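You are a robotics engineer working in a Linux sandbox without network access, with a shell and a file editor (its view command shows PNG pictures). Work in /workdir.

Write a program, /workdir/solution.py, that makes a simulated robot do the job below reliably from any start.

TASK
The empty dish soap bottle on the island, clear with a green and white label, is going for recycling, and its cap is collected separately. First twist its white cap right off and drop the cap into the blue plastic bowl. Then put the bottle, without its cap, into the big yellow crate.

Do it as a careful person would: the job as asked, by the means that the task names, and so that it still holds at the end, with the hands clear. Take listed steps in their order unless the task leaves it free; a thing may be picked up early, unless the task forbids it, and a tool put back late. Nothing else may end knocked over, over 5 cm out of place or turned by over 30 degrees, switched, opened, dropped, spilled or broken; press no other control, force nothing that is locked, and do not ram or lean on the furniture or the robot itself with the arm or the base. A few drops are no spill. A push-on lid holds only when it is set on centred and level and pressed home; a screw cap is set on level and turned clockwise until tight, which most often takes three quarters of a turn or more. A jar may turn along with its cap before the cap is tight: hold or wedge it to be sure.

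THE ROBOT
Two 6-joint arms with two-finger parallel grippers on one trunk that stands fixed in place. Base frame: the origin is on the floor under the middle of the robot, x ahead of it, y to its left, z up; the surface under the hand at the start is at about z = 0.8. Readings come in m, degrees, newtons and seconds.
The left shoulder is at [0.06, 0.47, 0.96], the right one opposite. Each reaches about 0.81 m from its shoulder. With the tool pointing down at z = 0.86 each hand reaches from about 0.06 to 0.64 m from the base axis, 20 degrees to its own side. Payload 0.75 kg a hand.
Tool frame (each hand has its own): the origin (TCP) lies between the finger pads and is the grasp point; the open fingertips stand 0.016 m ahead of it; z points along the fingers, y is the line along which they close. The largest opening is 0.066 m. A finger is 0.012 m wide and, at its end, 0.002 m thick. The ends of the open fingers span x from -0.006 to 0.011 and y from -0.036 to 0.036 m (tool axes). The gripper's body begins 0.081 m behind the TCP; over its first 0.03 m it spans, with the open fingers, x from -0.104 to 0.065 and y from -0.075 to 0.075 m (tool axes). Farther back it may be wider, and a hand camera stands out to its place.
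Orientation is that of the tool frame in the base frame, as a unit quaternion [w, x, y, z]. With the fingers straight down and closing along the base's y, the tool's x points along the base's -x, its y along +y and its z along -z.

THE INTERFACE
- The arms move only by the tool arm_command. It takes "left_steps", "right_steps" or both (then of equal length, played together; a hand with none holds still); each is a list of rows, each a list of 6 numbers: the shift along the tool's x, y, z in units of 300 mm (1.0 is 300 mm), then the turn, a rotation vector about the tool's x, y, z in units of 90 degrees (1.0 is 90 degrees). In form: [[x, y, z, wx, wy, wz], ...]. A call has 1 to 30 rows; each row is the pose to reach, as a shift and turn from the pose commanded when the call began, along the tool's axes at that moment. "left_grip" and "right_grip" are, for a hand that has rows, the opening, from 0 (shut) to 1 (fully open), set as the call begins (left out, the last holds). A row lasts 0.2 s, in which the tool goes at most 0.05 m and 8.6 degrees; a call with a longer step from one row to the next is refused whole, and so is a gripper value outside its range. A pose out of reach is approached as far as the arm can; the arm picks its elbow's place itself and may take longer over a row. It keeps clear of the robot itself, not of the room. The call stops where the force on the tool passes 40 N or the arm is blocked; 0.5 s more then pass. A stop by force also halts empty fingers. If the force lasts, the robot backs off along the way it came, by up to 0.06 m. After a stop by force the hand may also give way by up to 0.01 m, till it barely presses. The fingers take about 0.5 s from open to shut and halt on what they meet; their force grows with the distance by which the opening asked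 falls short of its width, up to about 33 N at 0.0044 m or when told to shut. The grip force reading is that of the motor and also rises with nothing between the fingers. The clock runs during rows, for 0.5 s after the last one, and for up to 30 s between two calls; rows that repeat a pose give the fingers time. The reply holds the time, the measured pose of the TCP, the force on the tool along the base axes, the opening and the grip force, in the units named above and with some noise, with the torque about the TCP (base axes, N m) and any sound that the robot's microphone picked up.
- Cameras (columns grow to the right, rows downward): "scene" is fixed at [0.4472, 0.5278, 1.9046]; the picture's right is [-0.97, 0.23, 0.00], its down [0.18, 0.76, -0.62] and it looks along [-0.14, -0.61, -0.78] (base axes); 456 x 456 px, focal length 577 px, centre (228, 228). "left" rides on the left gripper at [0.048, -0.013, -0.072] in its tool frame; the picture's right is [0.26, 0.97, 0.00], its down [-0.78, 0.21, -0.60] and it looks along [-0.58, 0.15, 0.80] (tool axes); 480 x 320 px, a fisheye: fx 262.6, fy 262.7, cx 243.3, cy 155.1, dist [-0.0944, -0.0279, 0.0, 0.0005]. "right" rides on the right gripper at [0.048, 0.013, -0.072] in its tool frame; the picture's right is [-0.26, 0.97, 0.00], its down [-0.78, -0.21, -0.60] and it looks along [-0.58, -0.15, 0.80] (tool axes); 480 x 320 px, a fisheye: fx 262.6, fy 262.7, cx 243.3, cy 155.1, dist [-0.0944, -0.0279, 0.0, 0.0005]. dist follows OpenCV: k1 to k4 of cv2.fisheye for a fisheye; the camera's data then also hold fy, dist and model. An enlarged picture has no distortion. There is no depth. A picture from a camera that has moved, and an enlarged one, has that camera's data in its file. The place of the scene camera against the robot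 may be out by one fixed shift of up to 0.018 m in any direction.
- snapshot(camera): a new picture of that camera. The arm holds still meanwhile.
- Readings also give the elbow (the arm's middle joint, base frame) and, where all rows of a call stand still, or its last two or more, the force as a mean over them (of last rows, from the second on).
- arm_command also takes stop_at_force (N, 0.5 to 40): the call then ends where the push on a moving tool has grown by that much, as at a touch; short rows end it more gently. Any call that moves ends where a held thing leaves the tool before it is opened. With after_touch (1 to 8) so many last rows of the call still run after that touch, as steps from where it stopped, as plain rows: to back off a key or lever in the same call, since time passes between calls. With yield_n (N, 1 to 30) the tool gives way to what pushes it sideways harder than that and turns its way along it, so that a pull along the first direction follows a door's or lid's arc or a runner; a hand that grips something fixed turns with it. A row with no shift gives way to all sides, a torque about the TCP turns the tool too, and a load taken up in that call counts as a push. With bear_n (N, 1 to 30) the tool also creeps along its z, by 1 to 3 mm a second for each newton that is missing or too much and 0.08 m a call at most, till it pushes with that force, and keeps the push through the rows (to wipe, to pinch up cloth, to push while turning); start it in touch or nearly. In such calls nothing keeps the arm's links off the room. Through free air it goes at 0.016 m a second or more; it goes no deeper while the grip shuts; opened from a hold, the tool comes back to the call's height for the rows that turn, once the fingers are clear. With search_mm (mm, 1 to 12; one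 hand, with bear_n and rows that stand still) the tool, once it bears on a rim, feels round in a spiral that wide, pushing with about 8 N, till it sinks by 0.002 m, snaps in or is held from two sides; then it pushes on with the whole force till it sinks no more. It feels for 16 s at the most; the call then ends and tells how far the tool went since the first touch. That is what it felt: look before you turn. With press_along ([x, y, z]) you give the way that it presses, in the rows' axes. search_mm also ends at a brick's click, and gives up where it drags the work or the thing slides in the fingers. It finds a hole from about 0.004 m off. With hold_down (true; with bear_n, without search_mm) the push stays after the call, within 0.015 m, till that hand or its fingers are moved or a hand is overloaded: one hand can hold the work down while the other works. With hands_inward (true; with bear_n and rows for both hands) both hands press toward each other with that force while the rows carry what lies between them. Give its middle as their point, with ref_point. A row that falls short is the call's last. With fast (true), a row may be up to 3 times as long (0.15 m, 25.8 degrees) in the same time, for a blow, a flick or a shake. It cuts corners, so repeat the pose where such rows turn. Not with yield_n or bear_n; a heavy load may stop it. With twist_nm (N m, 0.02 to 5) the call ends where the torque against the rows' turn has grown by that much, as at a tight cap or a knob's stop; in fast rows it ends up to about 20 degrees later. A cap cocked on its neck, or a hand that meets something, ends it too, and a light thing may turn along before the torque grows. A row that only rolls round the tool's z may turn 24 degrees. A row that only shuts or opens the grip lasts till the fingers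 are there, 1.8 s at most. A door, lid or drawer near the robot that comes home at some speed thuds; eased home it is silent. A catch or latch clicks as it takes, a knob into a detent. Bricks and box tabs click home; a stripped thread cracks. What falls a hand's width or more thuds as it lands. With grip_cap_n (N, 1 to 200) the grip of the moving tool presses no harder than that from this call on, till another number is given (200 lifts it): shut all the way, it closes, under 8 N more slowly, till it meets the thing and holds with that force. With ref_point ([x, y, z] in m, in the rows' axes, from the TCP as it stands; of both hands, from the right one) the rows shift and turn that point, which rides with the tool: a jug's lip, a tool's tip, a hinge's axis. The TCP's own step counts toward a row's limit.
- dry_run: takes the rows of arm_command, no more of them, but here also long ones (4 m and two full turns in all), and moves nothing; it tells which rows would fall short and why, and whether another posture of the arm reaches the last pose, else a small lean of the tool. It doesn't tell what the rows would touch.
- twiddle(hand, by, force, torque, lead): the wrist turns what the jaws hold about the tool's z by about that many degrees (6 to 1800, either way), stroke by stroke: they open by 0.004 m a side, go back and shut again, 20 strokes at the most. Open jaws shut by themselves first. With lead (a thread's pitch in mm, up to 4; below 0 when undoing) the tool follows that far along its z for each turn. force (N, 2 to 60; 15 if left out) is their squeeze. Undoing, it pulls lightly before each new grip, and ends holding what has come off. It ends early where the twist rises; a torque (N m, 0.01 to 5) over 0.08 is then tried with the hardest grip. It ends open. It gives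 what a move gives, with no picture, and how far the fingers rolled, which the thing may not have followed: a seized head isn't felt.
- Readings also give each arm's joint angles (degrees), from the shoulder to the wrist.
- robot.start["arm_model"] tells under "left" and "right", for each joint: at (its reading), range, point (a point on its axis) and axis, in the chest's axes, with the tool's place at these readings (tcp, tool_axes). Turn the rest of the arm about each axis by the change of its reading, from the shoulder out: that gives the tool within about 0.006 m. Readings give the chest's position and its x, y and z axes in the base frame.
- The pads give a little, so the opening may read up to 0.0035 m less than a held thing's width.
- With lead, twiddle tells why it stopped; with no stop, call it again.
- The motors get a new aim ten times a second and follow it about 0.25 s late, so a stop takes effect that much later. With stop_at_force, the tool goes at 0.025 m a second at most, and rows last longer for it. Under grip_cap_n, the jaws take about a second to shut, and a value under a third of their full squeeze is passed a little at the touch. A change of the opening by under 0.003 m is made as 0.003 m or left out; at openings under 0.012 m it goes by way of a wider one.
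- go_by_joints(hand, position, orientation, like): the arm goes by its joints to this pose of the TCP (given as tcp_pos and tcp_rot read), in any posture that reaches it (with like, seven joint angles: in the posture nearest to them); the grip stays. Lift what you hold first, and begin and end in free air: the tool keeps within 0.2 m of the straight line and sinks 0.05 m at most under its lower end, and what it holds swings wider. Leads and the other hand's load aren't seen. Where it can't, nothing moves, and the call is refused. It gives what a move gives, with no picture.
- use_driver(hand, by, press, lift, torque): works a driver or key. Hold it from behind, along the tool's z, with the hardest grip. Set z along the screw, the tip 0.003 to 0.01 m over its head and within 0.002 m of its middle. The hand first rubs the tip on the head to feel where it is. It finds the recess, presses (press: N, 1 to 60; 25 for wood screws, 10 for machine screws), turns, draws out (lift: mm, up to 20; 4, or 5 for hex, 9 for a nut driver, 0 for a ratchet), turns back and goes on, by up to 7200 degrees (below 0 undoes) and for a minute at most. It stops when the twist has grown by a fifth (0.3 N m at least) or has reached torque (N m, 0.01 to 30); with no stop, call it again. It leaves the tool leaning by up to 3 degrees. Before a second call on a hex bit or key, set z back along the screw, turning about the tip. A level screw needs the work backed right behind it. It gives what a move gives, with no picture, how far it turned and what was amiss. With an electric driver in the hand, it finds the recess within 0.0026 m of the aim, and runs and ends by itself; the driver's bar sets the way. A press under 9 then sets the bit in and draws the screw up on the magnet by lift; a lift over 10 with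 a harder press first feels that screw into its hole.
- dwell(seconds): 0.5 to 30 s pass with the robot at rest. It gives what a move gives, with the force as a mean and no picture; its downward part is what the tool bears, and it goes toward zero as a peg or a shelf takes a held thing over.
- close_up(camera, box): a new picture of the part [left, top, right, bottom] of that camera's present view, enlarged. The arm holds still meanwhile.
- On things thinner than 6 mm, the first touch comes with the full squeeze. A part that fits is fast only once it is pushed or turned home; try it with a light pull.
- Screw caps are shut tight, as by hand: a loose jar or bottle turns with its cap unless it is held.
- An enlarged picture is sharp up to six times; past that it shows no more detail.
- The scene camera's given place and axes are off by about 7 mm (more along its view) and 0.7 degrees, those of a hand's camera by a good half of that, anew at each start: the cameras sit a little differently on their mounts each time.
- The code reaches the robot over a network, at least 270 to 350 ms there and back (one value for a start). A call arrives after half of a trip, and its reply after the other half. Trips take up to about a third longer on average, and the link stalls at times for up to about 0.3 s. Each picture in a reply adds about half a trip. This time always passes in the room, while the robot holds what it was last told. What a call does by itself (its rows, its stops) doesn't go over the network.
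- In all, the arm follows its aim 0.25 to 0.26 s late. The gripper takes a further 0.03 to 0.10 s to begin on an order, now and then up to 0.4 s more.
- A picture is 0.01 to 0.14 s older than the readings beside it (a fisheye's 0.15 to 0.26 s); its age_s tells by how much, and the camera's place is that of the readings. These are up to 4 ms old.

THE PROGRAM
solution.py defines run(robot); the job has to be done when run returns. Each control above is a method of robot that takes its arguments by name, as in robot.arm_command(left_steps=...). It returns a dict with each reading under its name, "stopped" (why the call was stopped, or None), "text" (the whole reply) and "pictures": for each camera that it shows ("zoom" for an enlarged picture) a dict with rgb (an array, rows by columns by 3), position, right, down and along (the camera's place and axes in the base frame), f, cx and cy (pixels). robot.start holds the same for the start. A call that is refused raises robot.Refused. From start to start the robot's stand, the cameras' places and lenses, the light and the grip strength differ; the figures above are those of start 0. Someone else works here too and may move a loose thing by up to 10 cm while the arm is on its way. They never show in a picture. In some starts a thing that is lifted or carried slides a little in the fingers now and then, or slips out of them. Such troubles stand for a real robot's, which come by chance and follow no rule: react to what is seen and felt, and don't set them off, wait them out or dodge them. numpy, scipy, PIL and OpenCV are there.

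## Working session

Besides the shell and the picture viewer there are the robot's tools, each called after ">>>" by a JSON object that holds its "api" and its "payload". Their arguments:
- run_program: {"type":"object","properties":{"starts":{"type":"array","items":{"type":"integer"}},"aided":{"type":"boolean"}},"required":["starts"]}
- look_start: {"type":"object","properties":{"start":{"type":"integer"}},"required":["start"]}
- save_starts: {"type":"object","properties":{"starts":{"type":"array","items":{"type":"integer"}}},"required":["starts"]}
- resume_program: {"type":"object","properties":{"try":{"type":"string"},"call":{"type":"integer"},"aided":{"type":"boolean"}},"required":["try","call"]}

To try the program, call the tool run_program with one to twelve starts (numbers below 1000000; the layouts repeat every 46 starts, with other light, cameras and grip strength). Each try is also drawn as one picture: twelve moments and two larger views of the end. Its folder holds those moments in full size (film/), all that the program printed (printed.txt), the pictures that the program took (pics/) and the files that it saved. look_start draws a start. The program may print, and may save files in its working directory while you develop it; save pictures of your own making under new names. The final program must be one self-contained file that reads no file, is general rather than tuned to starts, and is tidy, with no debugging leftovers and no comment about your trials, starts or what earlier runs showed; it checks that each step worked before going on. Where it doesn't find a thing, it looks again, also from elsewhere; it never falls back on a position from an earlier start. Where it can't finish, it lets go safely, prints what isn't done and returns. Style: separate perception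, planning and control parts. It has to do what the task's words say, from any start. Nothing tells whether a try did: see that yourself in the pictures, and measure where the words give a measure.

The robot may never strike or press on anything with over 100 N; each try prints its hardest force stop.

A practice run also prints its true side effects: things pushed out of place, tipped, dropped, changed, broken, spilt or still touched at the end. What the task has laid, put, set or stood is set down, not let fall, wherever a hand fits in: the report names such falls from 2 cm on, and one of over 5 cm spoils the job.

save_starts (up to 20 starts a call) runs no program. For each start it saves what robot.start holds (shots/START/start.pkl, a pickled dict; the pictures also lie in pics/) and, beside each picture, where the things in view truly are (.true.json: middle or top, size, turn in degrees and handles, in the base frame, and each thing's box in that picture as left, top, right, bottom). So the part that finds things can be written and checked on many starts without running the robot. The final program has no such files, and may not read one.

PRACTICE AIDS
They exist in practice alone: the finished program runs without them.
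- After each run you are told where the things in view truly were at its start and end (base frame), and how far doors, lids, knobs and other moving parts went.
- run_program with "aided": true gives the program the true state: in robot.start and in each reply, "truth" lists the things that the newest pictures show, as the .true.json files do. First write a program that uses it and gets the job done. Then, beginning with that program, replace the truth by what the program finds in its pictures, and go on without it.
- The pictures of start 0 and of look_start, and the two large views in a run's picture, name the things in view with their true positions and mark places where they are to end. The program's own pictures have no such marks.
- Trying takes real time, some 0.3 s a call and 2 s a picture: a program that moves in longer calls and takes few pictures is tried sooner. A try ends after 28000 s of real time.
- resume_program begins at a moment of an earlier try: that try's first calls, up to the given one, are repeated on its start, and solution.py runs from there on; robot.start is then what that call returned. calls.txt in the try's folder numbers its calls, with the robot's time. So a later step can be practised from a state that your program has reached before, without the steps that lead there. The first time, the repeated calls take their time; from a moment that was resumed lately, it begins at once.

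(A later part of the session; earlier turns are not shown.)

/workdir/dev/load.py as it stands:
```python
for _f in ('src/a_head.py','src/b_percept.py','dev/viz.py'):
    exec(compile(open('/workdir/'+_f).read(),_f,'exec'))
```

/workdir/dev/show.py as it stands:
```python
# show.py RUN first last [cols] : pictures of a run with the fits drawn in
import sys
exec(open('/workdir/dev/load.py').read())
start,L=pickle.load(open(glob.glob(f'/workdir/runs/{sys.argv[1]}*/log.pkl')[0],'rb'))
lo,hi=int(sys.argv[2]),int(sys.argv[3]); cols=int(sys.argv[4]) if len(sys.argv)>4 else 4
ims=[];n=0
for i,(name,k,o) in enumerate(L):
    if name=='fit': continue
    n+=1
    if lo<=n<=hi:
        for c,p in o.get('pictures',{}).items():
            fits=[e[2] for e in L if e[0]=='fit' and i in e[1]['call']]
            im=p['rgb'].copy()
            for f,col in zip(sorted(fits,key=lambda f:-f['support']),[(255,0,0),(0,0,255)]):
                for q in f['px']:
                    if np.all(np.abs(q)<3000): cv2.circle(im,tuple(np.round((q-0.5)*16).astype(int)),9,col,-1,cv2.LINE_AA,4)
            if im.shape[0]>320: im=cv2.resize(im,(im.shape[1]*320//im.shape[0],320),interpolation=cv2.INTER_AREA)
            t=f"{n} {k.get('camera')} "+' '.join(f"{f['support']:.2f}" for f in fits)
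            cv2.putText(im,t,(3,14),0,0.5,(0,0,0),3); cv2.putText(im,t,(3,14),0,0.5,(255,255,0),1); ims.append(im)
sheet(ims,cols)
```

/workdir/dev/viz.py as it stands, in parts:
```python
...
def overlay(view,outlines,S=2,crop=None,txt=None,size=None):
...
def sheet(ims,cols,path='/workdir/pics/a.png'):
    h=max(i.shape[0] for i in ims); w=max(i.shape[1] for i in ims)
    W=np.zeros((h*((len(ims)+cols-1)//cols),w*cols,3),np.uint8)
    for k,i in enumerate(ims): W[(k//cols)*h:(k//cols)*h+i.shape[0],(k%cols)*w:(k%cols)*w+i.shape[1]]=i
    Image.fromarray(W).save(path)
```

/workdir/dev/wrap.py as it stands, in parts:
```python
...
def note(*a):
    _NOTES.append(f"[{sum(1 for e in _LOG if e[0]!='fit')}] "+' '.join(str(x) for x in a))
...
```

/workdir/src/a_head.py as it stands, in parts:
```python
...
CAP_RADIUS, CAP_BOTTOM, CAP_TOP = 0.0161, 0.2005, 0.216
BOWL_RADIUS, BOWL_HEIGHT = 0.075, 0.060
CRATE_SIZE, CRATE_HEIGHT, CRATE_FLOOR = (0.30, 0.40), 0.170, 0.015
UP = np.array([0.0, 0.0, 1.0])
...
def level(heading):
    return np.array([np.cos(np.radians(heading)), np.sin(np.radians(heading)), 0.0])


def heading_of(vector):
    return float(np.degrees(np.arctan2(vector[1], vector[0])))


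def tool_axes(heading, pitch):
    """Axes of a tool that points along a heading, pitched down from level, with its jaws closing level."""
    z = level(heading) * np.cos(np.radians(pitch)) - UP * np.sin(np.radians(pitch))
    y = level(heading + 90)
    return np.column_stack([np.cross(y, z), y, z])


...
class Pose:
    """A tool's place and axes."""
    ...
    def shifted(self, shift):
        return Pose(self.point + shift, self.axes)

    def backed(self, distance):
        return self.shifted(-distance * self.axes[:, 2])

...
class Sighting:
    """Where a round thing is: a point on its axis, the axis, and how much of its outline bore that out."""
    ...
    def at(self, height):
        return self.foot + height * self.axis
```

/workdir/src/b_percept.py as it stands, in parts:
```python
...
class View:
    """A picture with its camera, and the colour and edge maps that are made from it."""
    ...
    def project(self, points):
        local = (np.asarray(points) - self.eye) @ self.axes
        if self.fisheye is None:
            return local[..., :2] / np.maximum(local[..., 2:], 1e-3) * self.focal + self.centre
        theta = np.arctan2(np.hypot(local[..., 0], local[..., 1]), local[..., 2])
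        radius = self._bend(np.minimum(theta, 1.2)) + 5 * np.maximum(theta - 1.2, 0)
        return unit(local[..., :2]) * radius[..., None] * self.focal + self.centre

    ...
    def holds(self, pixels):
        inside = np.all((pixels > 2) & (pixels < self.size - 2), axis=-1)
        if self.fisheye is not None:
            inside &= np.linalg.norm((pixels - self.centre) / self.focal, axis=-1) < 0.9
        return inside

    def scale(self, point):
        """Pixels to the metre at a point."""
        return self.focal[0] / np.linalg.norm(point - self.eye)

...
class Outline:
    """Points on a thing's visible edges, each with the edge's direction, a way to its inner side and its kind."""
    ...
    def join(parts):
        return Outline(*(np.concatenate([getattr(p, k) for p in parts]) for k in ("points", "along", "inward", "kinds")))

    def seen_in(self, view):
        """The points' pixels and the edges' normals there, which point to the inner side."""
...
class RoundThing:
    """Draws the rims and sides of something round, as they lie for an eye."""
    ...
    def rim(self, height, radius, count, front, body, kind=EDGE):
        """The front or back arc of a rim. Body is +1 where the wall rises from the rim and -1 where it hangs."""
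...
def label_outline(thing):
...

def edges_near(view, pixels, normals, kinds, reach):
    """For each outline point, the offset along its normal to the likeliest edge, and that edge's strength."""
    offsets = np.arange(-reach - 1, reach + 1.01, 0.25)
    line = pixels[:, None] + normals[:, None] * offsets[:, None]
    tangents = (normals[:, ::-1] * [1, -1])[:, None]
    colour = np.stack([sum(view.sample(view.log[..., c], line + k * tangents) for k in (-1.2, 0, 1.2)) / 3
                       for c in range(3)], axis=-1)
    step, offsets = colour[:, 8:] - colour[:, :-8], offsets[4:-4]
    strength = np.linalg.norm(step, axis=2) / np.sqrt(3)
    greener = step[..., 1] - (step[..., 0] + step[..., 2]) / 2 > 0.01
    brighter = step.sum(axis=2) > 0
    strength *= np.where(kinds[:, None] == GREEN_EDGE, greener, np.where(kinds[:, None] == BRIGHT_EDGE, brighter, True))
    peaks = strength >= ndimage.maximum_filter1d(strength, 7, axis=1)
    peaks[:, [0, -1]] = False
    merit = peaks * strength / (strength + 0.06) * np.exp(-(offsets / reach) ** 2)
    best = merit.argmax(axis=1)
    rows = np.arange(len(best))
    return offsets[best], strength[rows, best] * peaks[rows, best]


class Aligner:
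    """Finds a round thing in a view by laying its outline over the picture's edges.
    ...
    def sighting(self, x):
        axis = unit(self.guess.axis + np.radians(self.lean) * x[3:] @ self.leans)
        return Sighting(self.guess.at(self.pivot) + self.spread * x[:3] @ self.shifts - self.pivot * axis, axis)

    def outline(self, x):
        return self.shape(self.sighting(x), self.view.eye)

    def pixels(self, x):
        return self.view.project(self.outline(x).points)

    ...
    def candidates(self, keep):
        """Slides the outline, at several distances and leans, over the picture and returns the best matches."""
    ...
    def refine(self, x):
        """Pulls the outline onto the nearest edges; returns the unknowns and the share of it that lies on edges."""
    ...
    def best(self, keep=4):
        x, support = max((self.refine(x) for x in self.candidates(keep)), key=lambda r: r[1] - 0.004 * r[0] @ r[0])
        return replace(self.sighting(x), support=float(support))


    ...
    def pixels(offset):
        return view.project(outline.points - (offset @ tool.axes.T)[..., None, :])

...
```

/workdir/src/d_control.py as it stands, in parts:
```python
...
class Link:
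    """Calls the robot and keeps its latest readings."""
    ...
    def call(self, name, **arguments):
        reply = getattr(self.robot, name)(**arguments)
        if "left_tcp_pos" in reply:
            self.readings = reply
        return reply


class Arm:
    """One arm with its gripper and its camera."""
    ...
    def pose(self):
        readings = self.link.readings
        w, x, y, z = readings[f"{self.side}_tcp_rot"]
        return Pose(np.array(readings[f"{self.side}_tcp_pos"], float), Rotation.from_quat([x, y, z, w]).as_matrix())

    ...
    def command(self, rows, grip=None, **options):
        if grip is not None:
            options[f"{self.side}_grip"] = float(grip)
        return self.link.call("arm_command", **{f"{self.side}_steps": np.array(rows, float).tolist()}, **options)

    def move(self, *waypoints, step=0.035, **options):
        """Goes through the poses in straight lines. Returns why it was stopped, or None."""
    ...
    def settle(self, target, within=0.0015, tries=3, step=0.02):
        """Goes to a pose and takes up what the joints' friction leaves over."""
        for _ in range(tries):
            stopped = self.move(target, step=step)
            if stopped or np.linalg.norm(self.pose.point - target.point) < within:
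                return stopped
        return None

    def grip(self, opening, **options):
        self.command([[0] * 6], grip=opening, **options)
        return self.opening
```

```bash
cd /workdir && cat $(ls -d runs/* | tail -1)/notes.txt | cut -c1-200
```

```text
[1] arm_ r t=34.1 n 6  [0.3692, -0.0971, 1.0141] F [7.7, 10.8, 1.1] Mz -0.08 w 0.0306 32.9 q [52, 23, 67, -4, 86, -78]  
[2] [([0.37, -0.102, 0.907], -90.0, 1), ([0.368, -0.102, 1.01], -10.0, 1)] L [ 0.3689 -0.1047  0.9231] [-3.3, 4.1, 3.8]
[3] arm_ r t=36.6 n 6  [0.369, -0.0966, 1.0148] F [1.7, 1.6, -6.6] Mz -0.08 w 0.0306 33.1 q [52, 23, 67, -4, 86, -157]  
[4] [([0.37, -0.102, 0.907], -90.0, 1), ([0.368, -0.102, 1.011], 71.0, 1)] L [ 0.3688 -0.1048  0.9233] [-2.9, 3.6, 2.7]
[5] arm_ r t=38.2 n 1 {'right_grip': 0.66} [0.37, -0.0972, 1.0155] F [-0.8, 0.0, -6.4] Mz -0.03 w 0.0435 0.1 q [52, 23, 67, -5, 86, -158]  
[6] [([0.37, -0.102, 0.907], -90.0, 1), ([0.369, -0.102, 1.011], 71.0, 1)] L [ 0.3688 -0.1049  0.9233] [-2.1, 3.3, 3.1]
[7] arm_ r t=42.2 n 14  [0.3708, -0.0975, 1.0168] F [-0.5, -0.7, -4.5] Mz -0.02 w 0.0435 0.0 q [52, 23, 67, -5, 86, 161]  
[8] arm_ r t=44.0 n 1 {'right_grip': 0.0} [0.37, -0.0973, 1.017] F [7.3, 9.8, 1.4] Mz 0.06 w 0.0299 32.9 q [52, 23, 67, -5, 86, 162]  
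[9] [([0.37, -0.102, 0.907], -90.0, 0), ([0.37, -0.102, 1.011], 70.0, 0)] L [ 0.3688 -0.1051  0.9232] [-1.6, 2.4, 3.7]
[10] arm_ r t=46.4 n 6  [0.3687, -0.0972, 1.0181] F [-2.1, -2.0, -1.6] Mz -0.06 w 0.0301 32.4 q [52, 23, 67, -4, 87, 83]  
[11] [([0.37, -0.103, 0.907], -90.0, 1), ([0.368, -0.102, 1.012], 150.0, 1)] L [ 0.3684 -0.1054  0.9233] [-1.5, 1.6, 3.9]
[12] arm_ r t=48.9 n 6  [0.3692, -0.0968, 1.0189] F [2.9, 4.4, -2.4] Mz -0.02 w 0.0301 33.0 q [52, 23, 67, -5, 87, 2]  
[13] [([0.37, -0.103, 0.907], -90.0, 1), ([0.368, -0.102, 1.012], -129.0, 4)] L [ 0.3687 -0.1053  0.9233] [-1.0, 2.0, 3.4]
[14] arm_ r t=51.3 n 6  [0.3693, -0.0973, 1.0202] F [5.5, 6.6, -0.4] Mz 0.02 w 0.0301 32.4 q [52, 22, 67, -5, 87, -77]  
[15] [([0.37, -0.103, 0.907], -90.0, 1), ([0.369, -0.103, 1.014], -49.0, 6)] L [ 0.3685 -0.1055  0.9232] [-0.6, 0.0, 4.0]
[16] arm_ r t=53.9 n 6  [0.3701, -0.0975, 1.0214] F [7.0, 8.1, 1.1] Mz -0.06 w 0.0301 33.2 q [52, 22, 66, -5, 87, -158]  
[17] [([0.37, -0.103, 0.907], -90.0, 1), ([0.37, -0.103, 1.015], 31.0, 5)] L [ 0.3685 -0.1055  0.9232] [-1.1, 0.7, 3.3]
[18] arm_ r t=55.5 n 1 {'right_grip': 0.66} [0.3702, -0.0975, 1.0217] F [4.8, 7.6, 0.5] Mz -0.05 w 0.044 0.1 q [52, 22, 66, -5, 87, -158]  
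[19] [([0.37, -0.103, 0.907], -90.0, 1), ([0.369, -0.102, 1.012], 30.0, 1)] L [ 0.3685 -0.1055  0.9232] [-0.9, 1.1, 3.8]
[20] arm_ r t=59.6 n 14  [0.3703, -0.0973, 1.0222] F [8.0, 11.0, 2.6] Mz -0.02 w 0.044 0.1 q [52, 22, 66, -5, 87, 161]  
[21] arm_ r t=60.8 n 1 {'right_grip': 0.0} [0.3703, -0.0973, 1.0222] F [10.0, 14.1, 5.4] Mz -0.06 w 0.0306 32.4 q [52, 22, 66, -5, 87, 162]  
[22] [([0.37, -0.103, 0.907], -90.0, 0), ([0.37, -0.103, 1.012], 28.0, 0)] L [ 0.3687 -0.1054  0.9231] [0.3, 0.2, 4.7]
[23] arm_ r t=63.3 n 6  [0.3692, -0.0975, 1.023] F [-0.7, 0.2, 0.5] Mz 0.01 w 0.0306 32.9 q [52, 22, 66, -5, 87, 82]  
[24] [([0.37, -0.103, 0.907], -90.0, 0), ([0.369, -0.103, 1.012], 108.0, 5)] L [ 0.3686 -0.1055  0.9231] [0.0, 0.8, 3.1]
[25] arm_ r t=65.7 n 6  [0.3693, -0.0977, 1.0235] F [-0.6, 0.2, -0.7] Mz -0.04 w 0.0306 32.5 q [52, 22, 66, -5, 87, 2]  
[26] [([0.37, -0.103, 0.907], -90.0, 0), ([0.369, -0.103, 1.013], -172.0, 7)] L [ 0.3687 -0.1055  0.9231] [-0.1, 0.5, 4.4]
[27] arm_ r t=68.2 n 6  [0.3692, -0.0982, 1.0247] F [-1.4, -0.8, -4.6] Mz -0.05 w 0.0306 32.4 q [52, 22, 66, -5, 87, -78]  
[28] [([0.37, -0.103, 0.907], -90.0, 0), ([0.369, -0.103, 1.014], -92.0, 6)] L [ 0.3685 -0.1056  0.9231] [0.5, -0.6, 2.2]
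[29] arm_ r t=70.6 n 6  [0.3695, -0.0986, 1.025] F [2.2, 4.2, -1.9] Mz -0.04 w 0.0306 32.7 q [52, 22, 66, -5, 87, -158]  
[30] [([0.369, -0.103, 0.907], -90.0, 0), ([0.369, -0.104, 1.014], -12.0, 2)] L [ 0.3685 -0.1057  0.9231] [-0.4, 0.2, 2.6]
[31] arm_ r t=72.3 n 2  [0.3684, -0.0991, 1.033] F [-4.5, -5.9, -9.0] Mz -0.01 w 0.0306 32.8 q [52, 22, 65, -5, 89, -158]  
[32] [([0.369, -0.103, 0.907], -90.0, 0), ([0.368, -0.105, 1.023], -12.0, 2)] L [ 0.3684 -0.1057  0.9231] [-0.2, 0.0, 4.0]
[34] arm_ r t=74.4 n 2  [0.368, -0.0997, 1.046] F [-5.6, -8.3, -10.4] Mz -0.04 w 0.0306 32.9 q [52, 22, 62, -5, 91, -158]  
[35] [([0.37, -0.103, 0.907], -90.0, 0), ([0.367, -0.105, 1.036], -12.0, 2)] L [ 0.3686 -0.1056  0.923 ] [-0.4, 0.0, 1.9]
```

```bash
cd /workdir && cat > dev/e5.py <<'E'
SH={'left':np.array([0.06,0.47,0.96]),'right':np.array([0.06,-0.47,0.96])}
def zoom(link,v,P,m):
    c=v.project(P); r=m*v.scale(P)
    link.call('close_up',camera='scene',box=[int(x) for x in np.clip(np.r_[c-r,c+r],0,456)])
def run(robot):
    link=Link(robot)
    L=Arm.__new__(Arm); L.link=link; L.side='left'
    R=Arm.__new__(Arm); R.link=link; R.side='right'
    def tr(c='right'):
        note([ (t['centre'],t['yaw'],t['tilt']) for t in link.call('snapshot',camera=c)['truth'] if 'soap' in t['name'] or 'bowl' in t['name']])
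    B=np.array([0.37,-0.103,0.8]); W=np.array([0.39,0.11,0.8]); C=np.array([0.4,-0.45,0.8])
    hr=heading_of(B-SH['right']); hw=heading_of(W-SH['right'])
    R.move(R.pose.shifted(0.03*UP))
    tr('left')
    R.command([[0,0,0,0,0,158/90*k/8] for k in range(1,9)])
    tr()
    L.grip(1); L.move(L.pose.backed(0.06),step=0.015); tr('left')
    L.move(L.pose.backed(0.05).shifted(0.05*UP),Pose(np.array([0.28,0.3,1.12]),tool_axes(-40,70)))
    sc=View(link.call('snapshot',camera='scene')['pictures']['scene'])
    zoom(link,sc,B+0.11*UP,0.13)
    R.move(Pose(B+0.30*UP+0.03*level(hr+90),tool_axes(hr+4,70)),Pose(W+0.26*UP-0.06*level(hw),tool_axes(hw,60)))
    tr()
    R.move(Pose(W+0.16*UP-0.03*level(hw),tool_axes(hw,60)))
    tr()
    R.move(Pose(W+0.075*UP-0.01*level(hw),tool_axes(hw,60)))
    tr()
    zoom(link,sc,W+0.1*UP,0.2)
    R.grip(0.8); tr()
    R.move(Pose(W+0.16*UP-0.03*level(hw),tool_axes(hw,60)),grip=1)
    tr()
    zoom(link,sc,W+0.03*UP,0.1)
    g=Pose(B+0.203*UP,tool_axes(hr,60))
    R.move(Pose(W+0.28*UP-0.08*level(hw),tool_axes(hw,60)),g.backed(0.11))
    tr()
    R.move(g.backed(0.07)); tr()
    R.move(g.backed(0.04)); tr()
    R.settle(g); tr()
    link.call('close_up',camera='right',box=[150,60,330,240])
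E
cat src/a_head.py src/b_percept.py src/d_control.py dev/e5.py dev/wrap.py > solution.py
```

```text
(no output)
```

>>> {"api": "resume_program", "payload": {"try": "runs/008_start2", "call": 60, "aided": true}}

```text
start 2: the program ran to its end; ended at 106 s after 31 calls; force stops 2, the hardest at 40 N; side effects: none; picture: runs/009_start2/film.png
truly, at the start (base frame, m): dish soap bottle middle [0.37, -0.1, 0.906], turned -90.0 degrees; recycling crate middle [0.4, -0.45, 0.885], turned -90.0 degrees; dish soap bottle cap middle [0.37, -0.1, 1.008], turned -90.0 degrees; coffee mill crank middle [0.642, 0.328, 0.95], turned to 0.0 degrees (shut 0.0, open 360.0); squeezed orange peel middle [0.585, -0.365, 0.816], turned -90.0 degrees
truly, at the end (base frame, m): dish soap bottle middle [0.37, -0.103, 0.907], turned -90.0 degrees; recycling crate middle [0.4, -0.45, 0.885], turned -90.0 degrees; plastic bowl middle [0.39, 0.11, 0.83], turned -90.0 degrees; dish soap bottle cap middle [0.403, 0.125, 0.815], turned -179.0 degrees; ground coffee tin middle [0.6, -0.08, 0.825], turned -90.0 degrees; teaspoon middle [0.59, -0.231, 0.802], turned 0.0 degrees; coffee bean cup middle [0.61, 0.02, 0.83], turned -90.0 degrees; coffee cup middle [0.68, -0.189, 0.828], turned -90.0 degrees; squeezed orange peel middle [0.585, -0.365, 0.816], turned -90.0 degrees; pastry brush middle [0.72, -0.041, 0.806], turned -90.0 degrees; coffee mill crank middle [0.642, 0.328, 0.95], turned to 0.0 degrees (shut 0.0, open 360.0); juice glass middle [0.668, -0.36, 0.848], turned -90.0 degrees; grounds cup middle [0.701, 0.148, 0.828], turned 180.0 degrees
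truly, parts that move: coffee mill crank turns from 0 (shut) to 360 (open) degrees: 0 at the start, 0 to 0 on the way, 0 at the end
```

```bash
cd /workdir && d=$(ls -d runs/* | tail -1); echo $d; sed -n '58,63p' runs/008_start2/calls.txt; cat $d/notes.txt | cut -c1-170; python3 dev/show.py $(basename $d) 1 99
```

```text
runs/009_start2
58 72.6 s snapshot
59 73.1 s snapshot
60 74.4 s arm_command
61 74.7 s snapshot
62 75.2 s snapshot
[1] arm_ r t=75.4 n 1  [0.366, -0.1012, 1.0848] F [-12.6, -15.9, -12.2] Mz 0.0 w 0.0306 33.1 q [52, 22, 55, -5, 98, -158]  
[2] [([0.37, -0.103, 0.907], -90.0, 0), ([0.366, -0.107, 1.076], -12.0, 3), ([0.39, 0.11, 0.83], -90.0, 0)]
[3] arm_ r t=78.5 n 8  [0.3656, -0.1001, 1.0883] F [-2.8, -5.2, -0.6] Mz 0.0 w 0.0306 33.0 q [52, 23, 53, -5, 99, -1]  
[4] [([0.37, -0.103, 0.907], -90.0, 0), ([0.366, -0.105, 1.078], -169.0, 8), ([0.39, 0.11, 0.83], -90.0, 0)]
[5] arm_ l t=80.1 n 1 {'left_grip': 1.0} [0.3689, -0.1056, 0.9226] F [0.1, -1.7, 2.7] Mz 0.01 w 0.0658 0.1 q [62, 38, 93, -2, -27, 3]  
[6] arm_ l t=81.9 n 5  [0.3418, -0.054, 0.918] F [6.6, -14.8, -7.9] Mz 0.1 w 0.0658 0.1 q [61, 30, 108, -2, -33, 3]  
[7] [([0.37, -0.103, 0.907], -90.0, 0), ([0.366, -0.105, 1.078], -169.0, 8), ([0.39, 0.11, 0.83], -90.0, 0)]
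[8] arm_ l t=84.5 n 13  [0.3084, 0.0696, 1.0231] F [7.3, -11.4, -3.2] Mz -0.03 w 0.0658 0.1 q [58, -5, 124, -10, -2, 13]  left hand out of reach, approached as far as the
[11] arm_ r t=87.8 n 8  [0.3603, 0.0534, 1.0571] F [-12.1, -22.7, -8.7] Mz 0.0 w 0.0306 33.7 q [60, 32, 49, 0, 70, 0]  
[12] [([0.37, -0.103, 0.907], -90.0, 0), ([0.365, 0.053, 1.049], -168.0, 32), ([0.39, 0.11, 0.83], -90.0, 0)]
[13] arm_ r t=89.7 n 3  [0.3794, 0.0878, 0.9756] F [4.1, 4.5, 11.7] Mz 0.05 w 0.0306 33.0 q [60, 40, 51, 0, 57, 0]  
[14] [([0.37, -0.103, 0.907], -90.0, 0), ([0.386, 0.086, 0.967], -169.0, 34), ([0.39, 0.11, 0.83], -90.0, 0)]
[15] arm_ r t=92.0 n 3  [0.3883, 0.1088, 0.9311] F [-1.2, -0.9, -1.0] Mz 0.0 w 0.0306 33.2 q [60, 44, 53, 1, 47, 0] stopped in row 3 (right hand): the force on the tool p
[16] [([0.37, -0.103, 0.907], -90.0, 0), ([0.397, 0.108, 0.923], -172.0, 38), ([0.39, 0.11, 0.83], -90.0, 0)]
[18] arm_ r t=94.0 n 1 {'right_grip': 0.8} [0.3972, 0.1038, 0.9312] F [3.2, -0.7, 0.2] Mz 0.2 w 0.052 0.1 q [59, 44, 53, 1, 47, 0]  heard: thud | stops so far: 1, the har
[19] [([0.37, -0.103, 0.907], -90.0, 0), ([0.39, 0.11, 0.83], -90.0, 0), ([0.403, 0.125, 0.815], -179.0, 0)]
[20] arm_ r t=96.0 n 2 {'right_grip': 1.0} [0.389, 0.0818, 0.9342] F [-3.3, -4.9, 1.2] Mz -0.03 w 0.0659 0.0 q [59, 42, 54, 0, 54, 1] stopped in row 2 (right hand): the f
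[21] [([0.37, -0.103, 0.907], -90.0, 0), ([0.39, 0.11, 0.83], -90.0, 0), ([0.403, 0.125, 0.815], -179.0, 0)]
[23] arm_ r t=99.9 n 11  [0.3353, -0.1414, 1.0944] F [8.7, 12.6, 7.2] Mz 0.01 w 0.0659 0.1 q [50, -6, 95, 0, 61, 0]  stops so far: 2, the hardest at 40 N
[24] [([0.37, -0.103, 0.907], -90.0, 0), ([0.39, 0.11, 0.83], -90.0, 0), ([0.403, 0.125, 0.815], -179.0, 0)]
[25] arm_ r t=101.5 n 2  [0.3446, -0.1334, 1.0769] F [0.5, 2.5, 7.3] Mz -0.05 w 0.0659 0.1 q [50, -4, 97, 0, 56, 0]  stops so far: 2, the hardest at 40 N
[26] [([0.37, -0.103, 0.907], -90.0, 0), ([0.39, 0.11, 0.83], -90.0, 0), ([0.403, 0.125, 0.815], -179.0, 0)]
[27] arm_ r t=103.2 n 2  [0.3585, -0.1195, 1.0366] F [1.3, 1.7, 7.3] Mz -0.03 w 0.0659 0.0 q [50, 1, 99, 0, 50, 0]  stops so far: 2, the hardest at 40 N
[28] [([0.37, -0.103, 0.907], -90.0, 0), ([0.39, 0.11, 0.83], -90.0, 0), ([0.403, 0.125, 0.815], -179.0, 0)]
[29] arm_ r t=104.8 n 2  [0.3707, -0.1037, 1.0026] F [2.9, 1.2, 7.4] Mz 0.0 w 0.0659 0.1 q [50, 6, 99, 0, 45, 0]  stops so far: 2, the hardest at 40 N
[30] [([0.37, -0.103, 0.907], -90.0, 0), ([0.39, 0.11, 0.83], -90.0, 0), ([0.403, 0.125, 0.815], -179.0, 0)]
```

View /workdir/pics/a.png

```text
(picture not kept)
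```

```bash
cd /workdir && python3 - <<'E'
s=open('src/a_head.py').read()
s=s.replace("BOWL_RADIUS,","RING_INNER, RING_OUTER, RING_BOTTOM, RING_TOP = 0.0135, 0.0165, 0.195, 0.198\nBOWL_RADIUS,")
open('src/a_head.py','w').write(s)
s=open('src/b_percept.py').read()
s=s.replace('''def edges_near(''','''def ring_outline(thing):
    """The white ring that stays on the neck."""
    upper, lower = (RING_TOP, RING_BOTTOM) if thing.eye_height > RING_TOP else (RING_BOTTOM, RING_TOP)
    body = 1 if upper > lower else -1
    return [thing.rim(upper, RING_OUTER, 20, False, body), thing.rim(lower, RING_OUTER, 16, True, body),
            thing.rim(upper, RING_INNER, 12, True, -body), thing.rim(upper, RING_INNER, 12, False, body)]


def open_bottle(sighting, eye):
    thing = RoundThing(sighting, eye)
    return Outline.join(label_outline(thing) + ring_outline(thing))


def edges_near(''')
open('src/b_percept.py','w').write(s)
E
cat > /tmp/t.py <<'E'
exec(open('/workdir/dev/load.py').read())
st,L=pickle.load(open('/workdir/runs/009_start2/log.pkl','rb'))
print([l for l in L[7][2]['text'].split('\n') if 'reach' in l])
def pic(n): return View(list(L[n-1][2]['pictures'].values())[0])
B=np.array([0.37,-0.103,0.8])
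def ring(s,eye): return Outline.join(ring_outline(RoundThing(s,eye)))
A=[Aligner(pic(n),open_bottle if n in(7,10,2) else ring,Sighting(B,UP),0.197,0.01,3) for n in (10,7,2,26,28,30,31)]
X=np.array([max((a.refine(x) for x in a.candidates(4)),key=lambda r:r[1])[0] for a in A])
names=['RING_INNER','RING_OUTER','RING_BOTTOM','RING_TOP']; m=np.array([13.5,16.5,195,198])
def setm(m):
    for n,v in zip(names,m): globals()[n]=v/1000
for reach in (6,5,4,3,3,2,2,2):
    Js=[];rs=[];ws=[]
    for j,(a,x) in enumerate(zip(A,X)):
        setm(m); o=a.outline(x); px,n=o.seen_in(a.view); off,s=edges_near(a.view,px,n,o.kinds,reach)
        J=np.zeros((len(px),4+X.size))
        for k in range(5): J[:,4+5*j+k]=((a.pixels(x+0.01*np.eye(5)[k])-px)*n).sum(1)/0.01
        for k in range(4):
            setm(m+0.01*np.eye(4)[k]); J[:,k]=((a.pixels(x)-px)*n).sum(1)/0.01
        Js.append(J);rs.append(off);ws.append(a.view.holds(px)*s/(s+0.05))
    J=np.vstack(Js);r=np.concatenate(rs);w=np.concatenate(ws); d=np.zeros(J.shape[1]); Pr=np.r_[np.full(4,1e-3),np.ones(X.size)]
    for it in range(6):
        f=w/(1+((J@d-r)/(0.3*reach))**2); d=np.linalg.solve(J.T@(J*f[:,None])+np.diag(Pr),J.T@(f*r)-Pr*np.r_[np.zeros(4),X.ravel()])
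    m=m+d[:4]; X=X+d[4:].reshape(-1,5); setm(m)
print(m)
ims=[]
for a,x,S in zip(A,X,(3,3,3,3,3,2,1)):
    s=a.sighting(x); print(s.at(0.197),s.axis,a.refine(x)[1])
    ims.append(overlay(a.view,[ring(s,a.view.eye)],S=S,crop=(260,260)))
# bowl
st0=pickle.load(open('/workdir/runs/006_start11/log.pkl','rb'))
v=View(st0[1][2]['pictures']['zoom'])
for R_ in (0.07,0.075,0.08):
    def bowl(s,eye):
        t=RoundThing(s,eye); return Outline.join([t.rim(0.06,R_,40,False,-1),t.rim(0.06,R_,30,True,-1)])
    s=Aligner(v,bowl,Sighting(np.array([0.39,0.11,0.8]),UP),0.06,0.012,0.5).best(); print(R_,s)
    a=np.linspace(0,6.28,40)[:,None]; c=np.hstack([np.cos(a),np.sin(a),0*a])
    if R_==0.075: ims.append(overlay(v,[bowl(s,v.eye),s.at(0.03)+0.062*c,s.at(0.0)+0.035*c],S=1,size=(260,260)))
sheet(ims,4)
E
python3 /tmp/t.py
```

```text
["left hand out of reach, approached as far as the arm can: row 6 (row 6: the arm can't take that pose from this posture; short by 0.014 m and 2.0 degrees)"]
[ 12.7974  15.6439 194.9805 197.1293]
[ 0.3554 -0.107   1.0157] [0.0073 0.0046 1.    ] 0.9166666666666666
[ 0.3765 -0.1051  1.0073] [0.0069 0.0446 0.999 ] 0.7279411764705882
[ 0.3754 -0.1055  1.0062] [0.0024 0.0464 0.9989] 0.7241379310344828
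[ 0.3694 -0.0989  0.9979] [-0.024   0.0373  0.999 ] 0.7666666666666667
[ 0.3663 -0.0976  0.9972] [-0.0329  0.0349  0.9988] 0.8666666666666667
[ 0.3651 -0.0941  0.9939] [0.0111 0.0379 0.9992] 0.7166666666666667
[ 0.365  -0.0948  0.9952] [-0.0043  0.0388  0.9992] 0.6
0.07 Sighting(foot=array([0.3933, 0.0968, 0.8077]), axis=array([-0.0019, -0.0011,  1.    ]), support=0.42857142857142855)
0.075 Sighting(foot=array([0.4139, 0.1026, 0.8203]), axis=array([0.0111, 0.0131, 0.9999]), support=0.7142857142857143)
0.08 Sighting(foot=array([0.3893, 0.1   , 0.7965]), axis=array([-0.0042,  0.0132,  0.9999]), support=0.8714285714285714)
```

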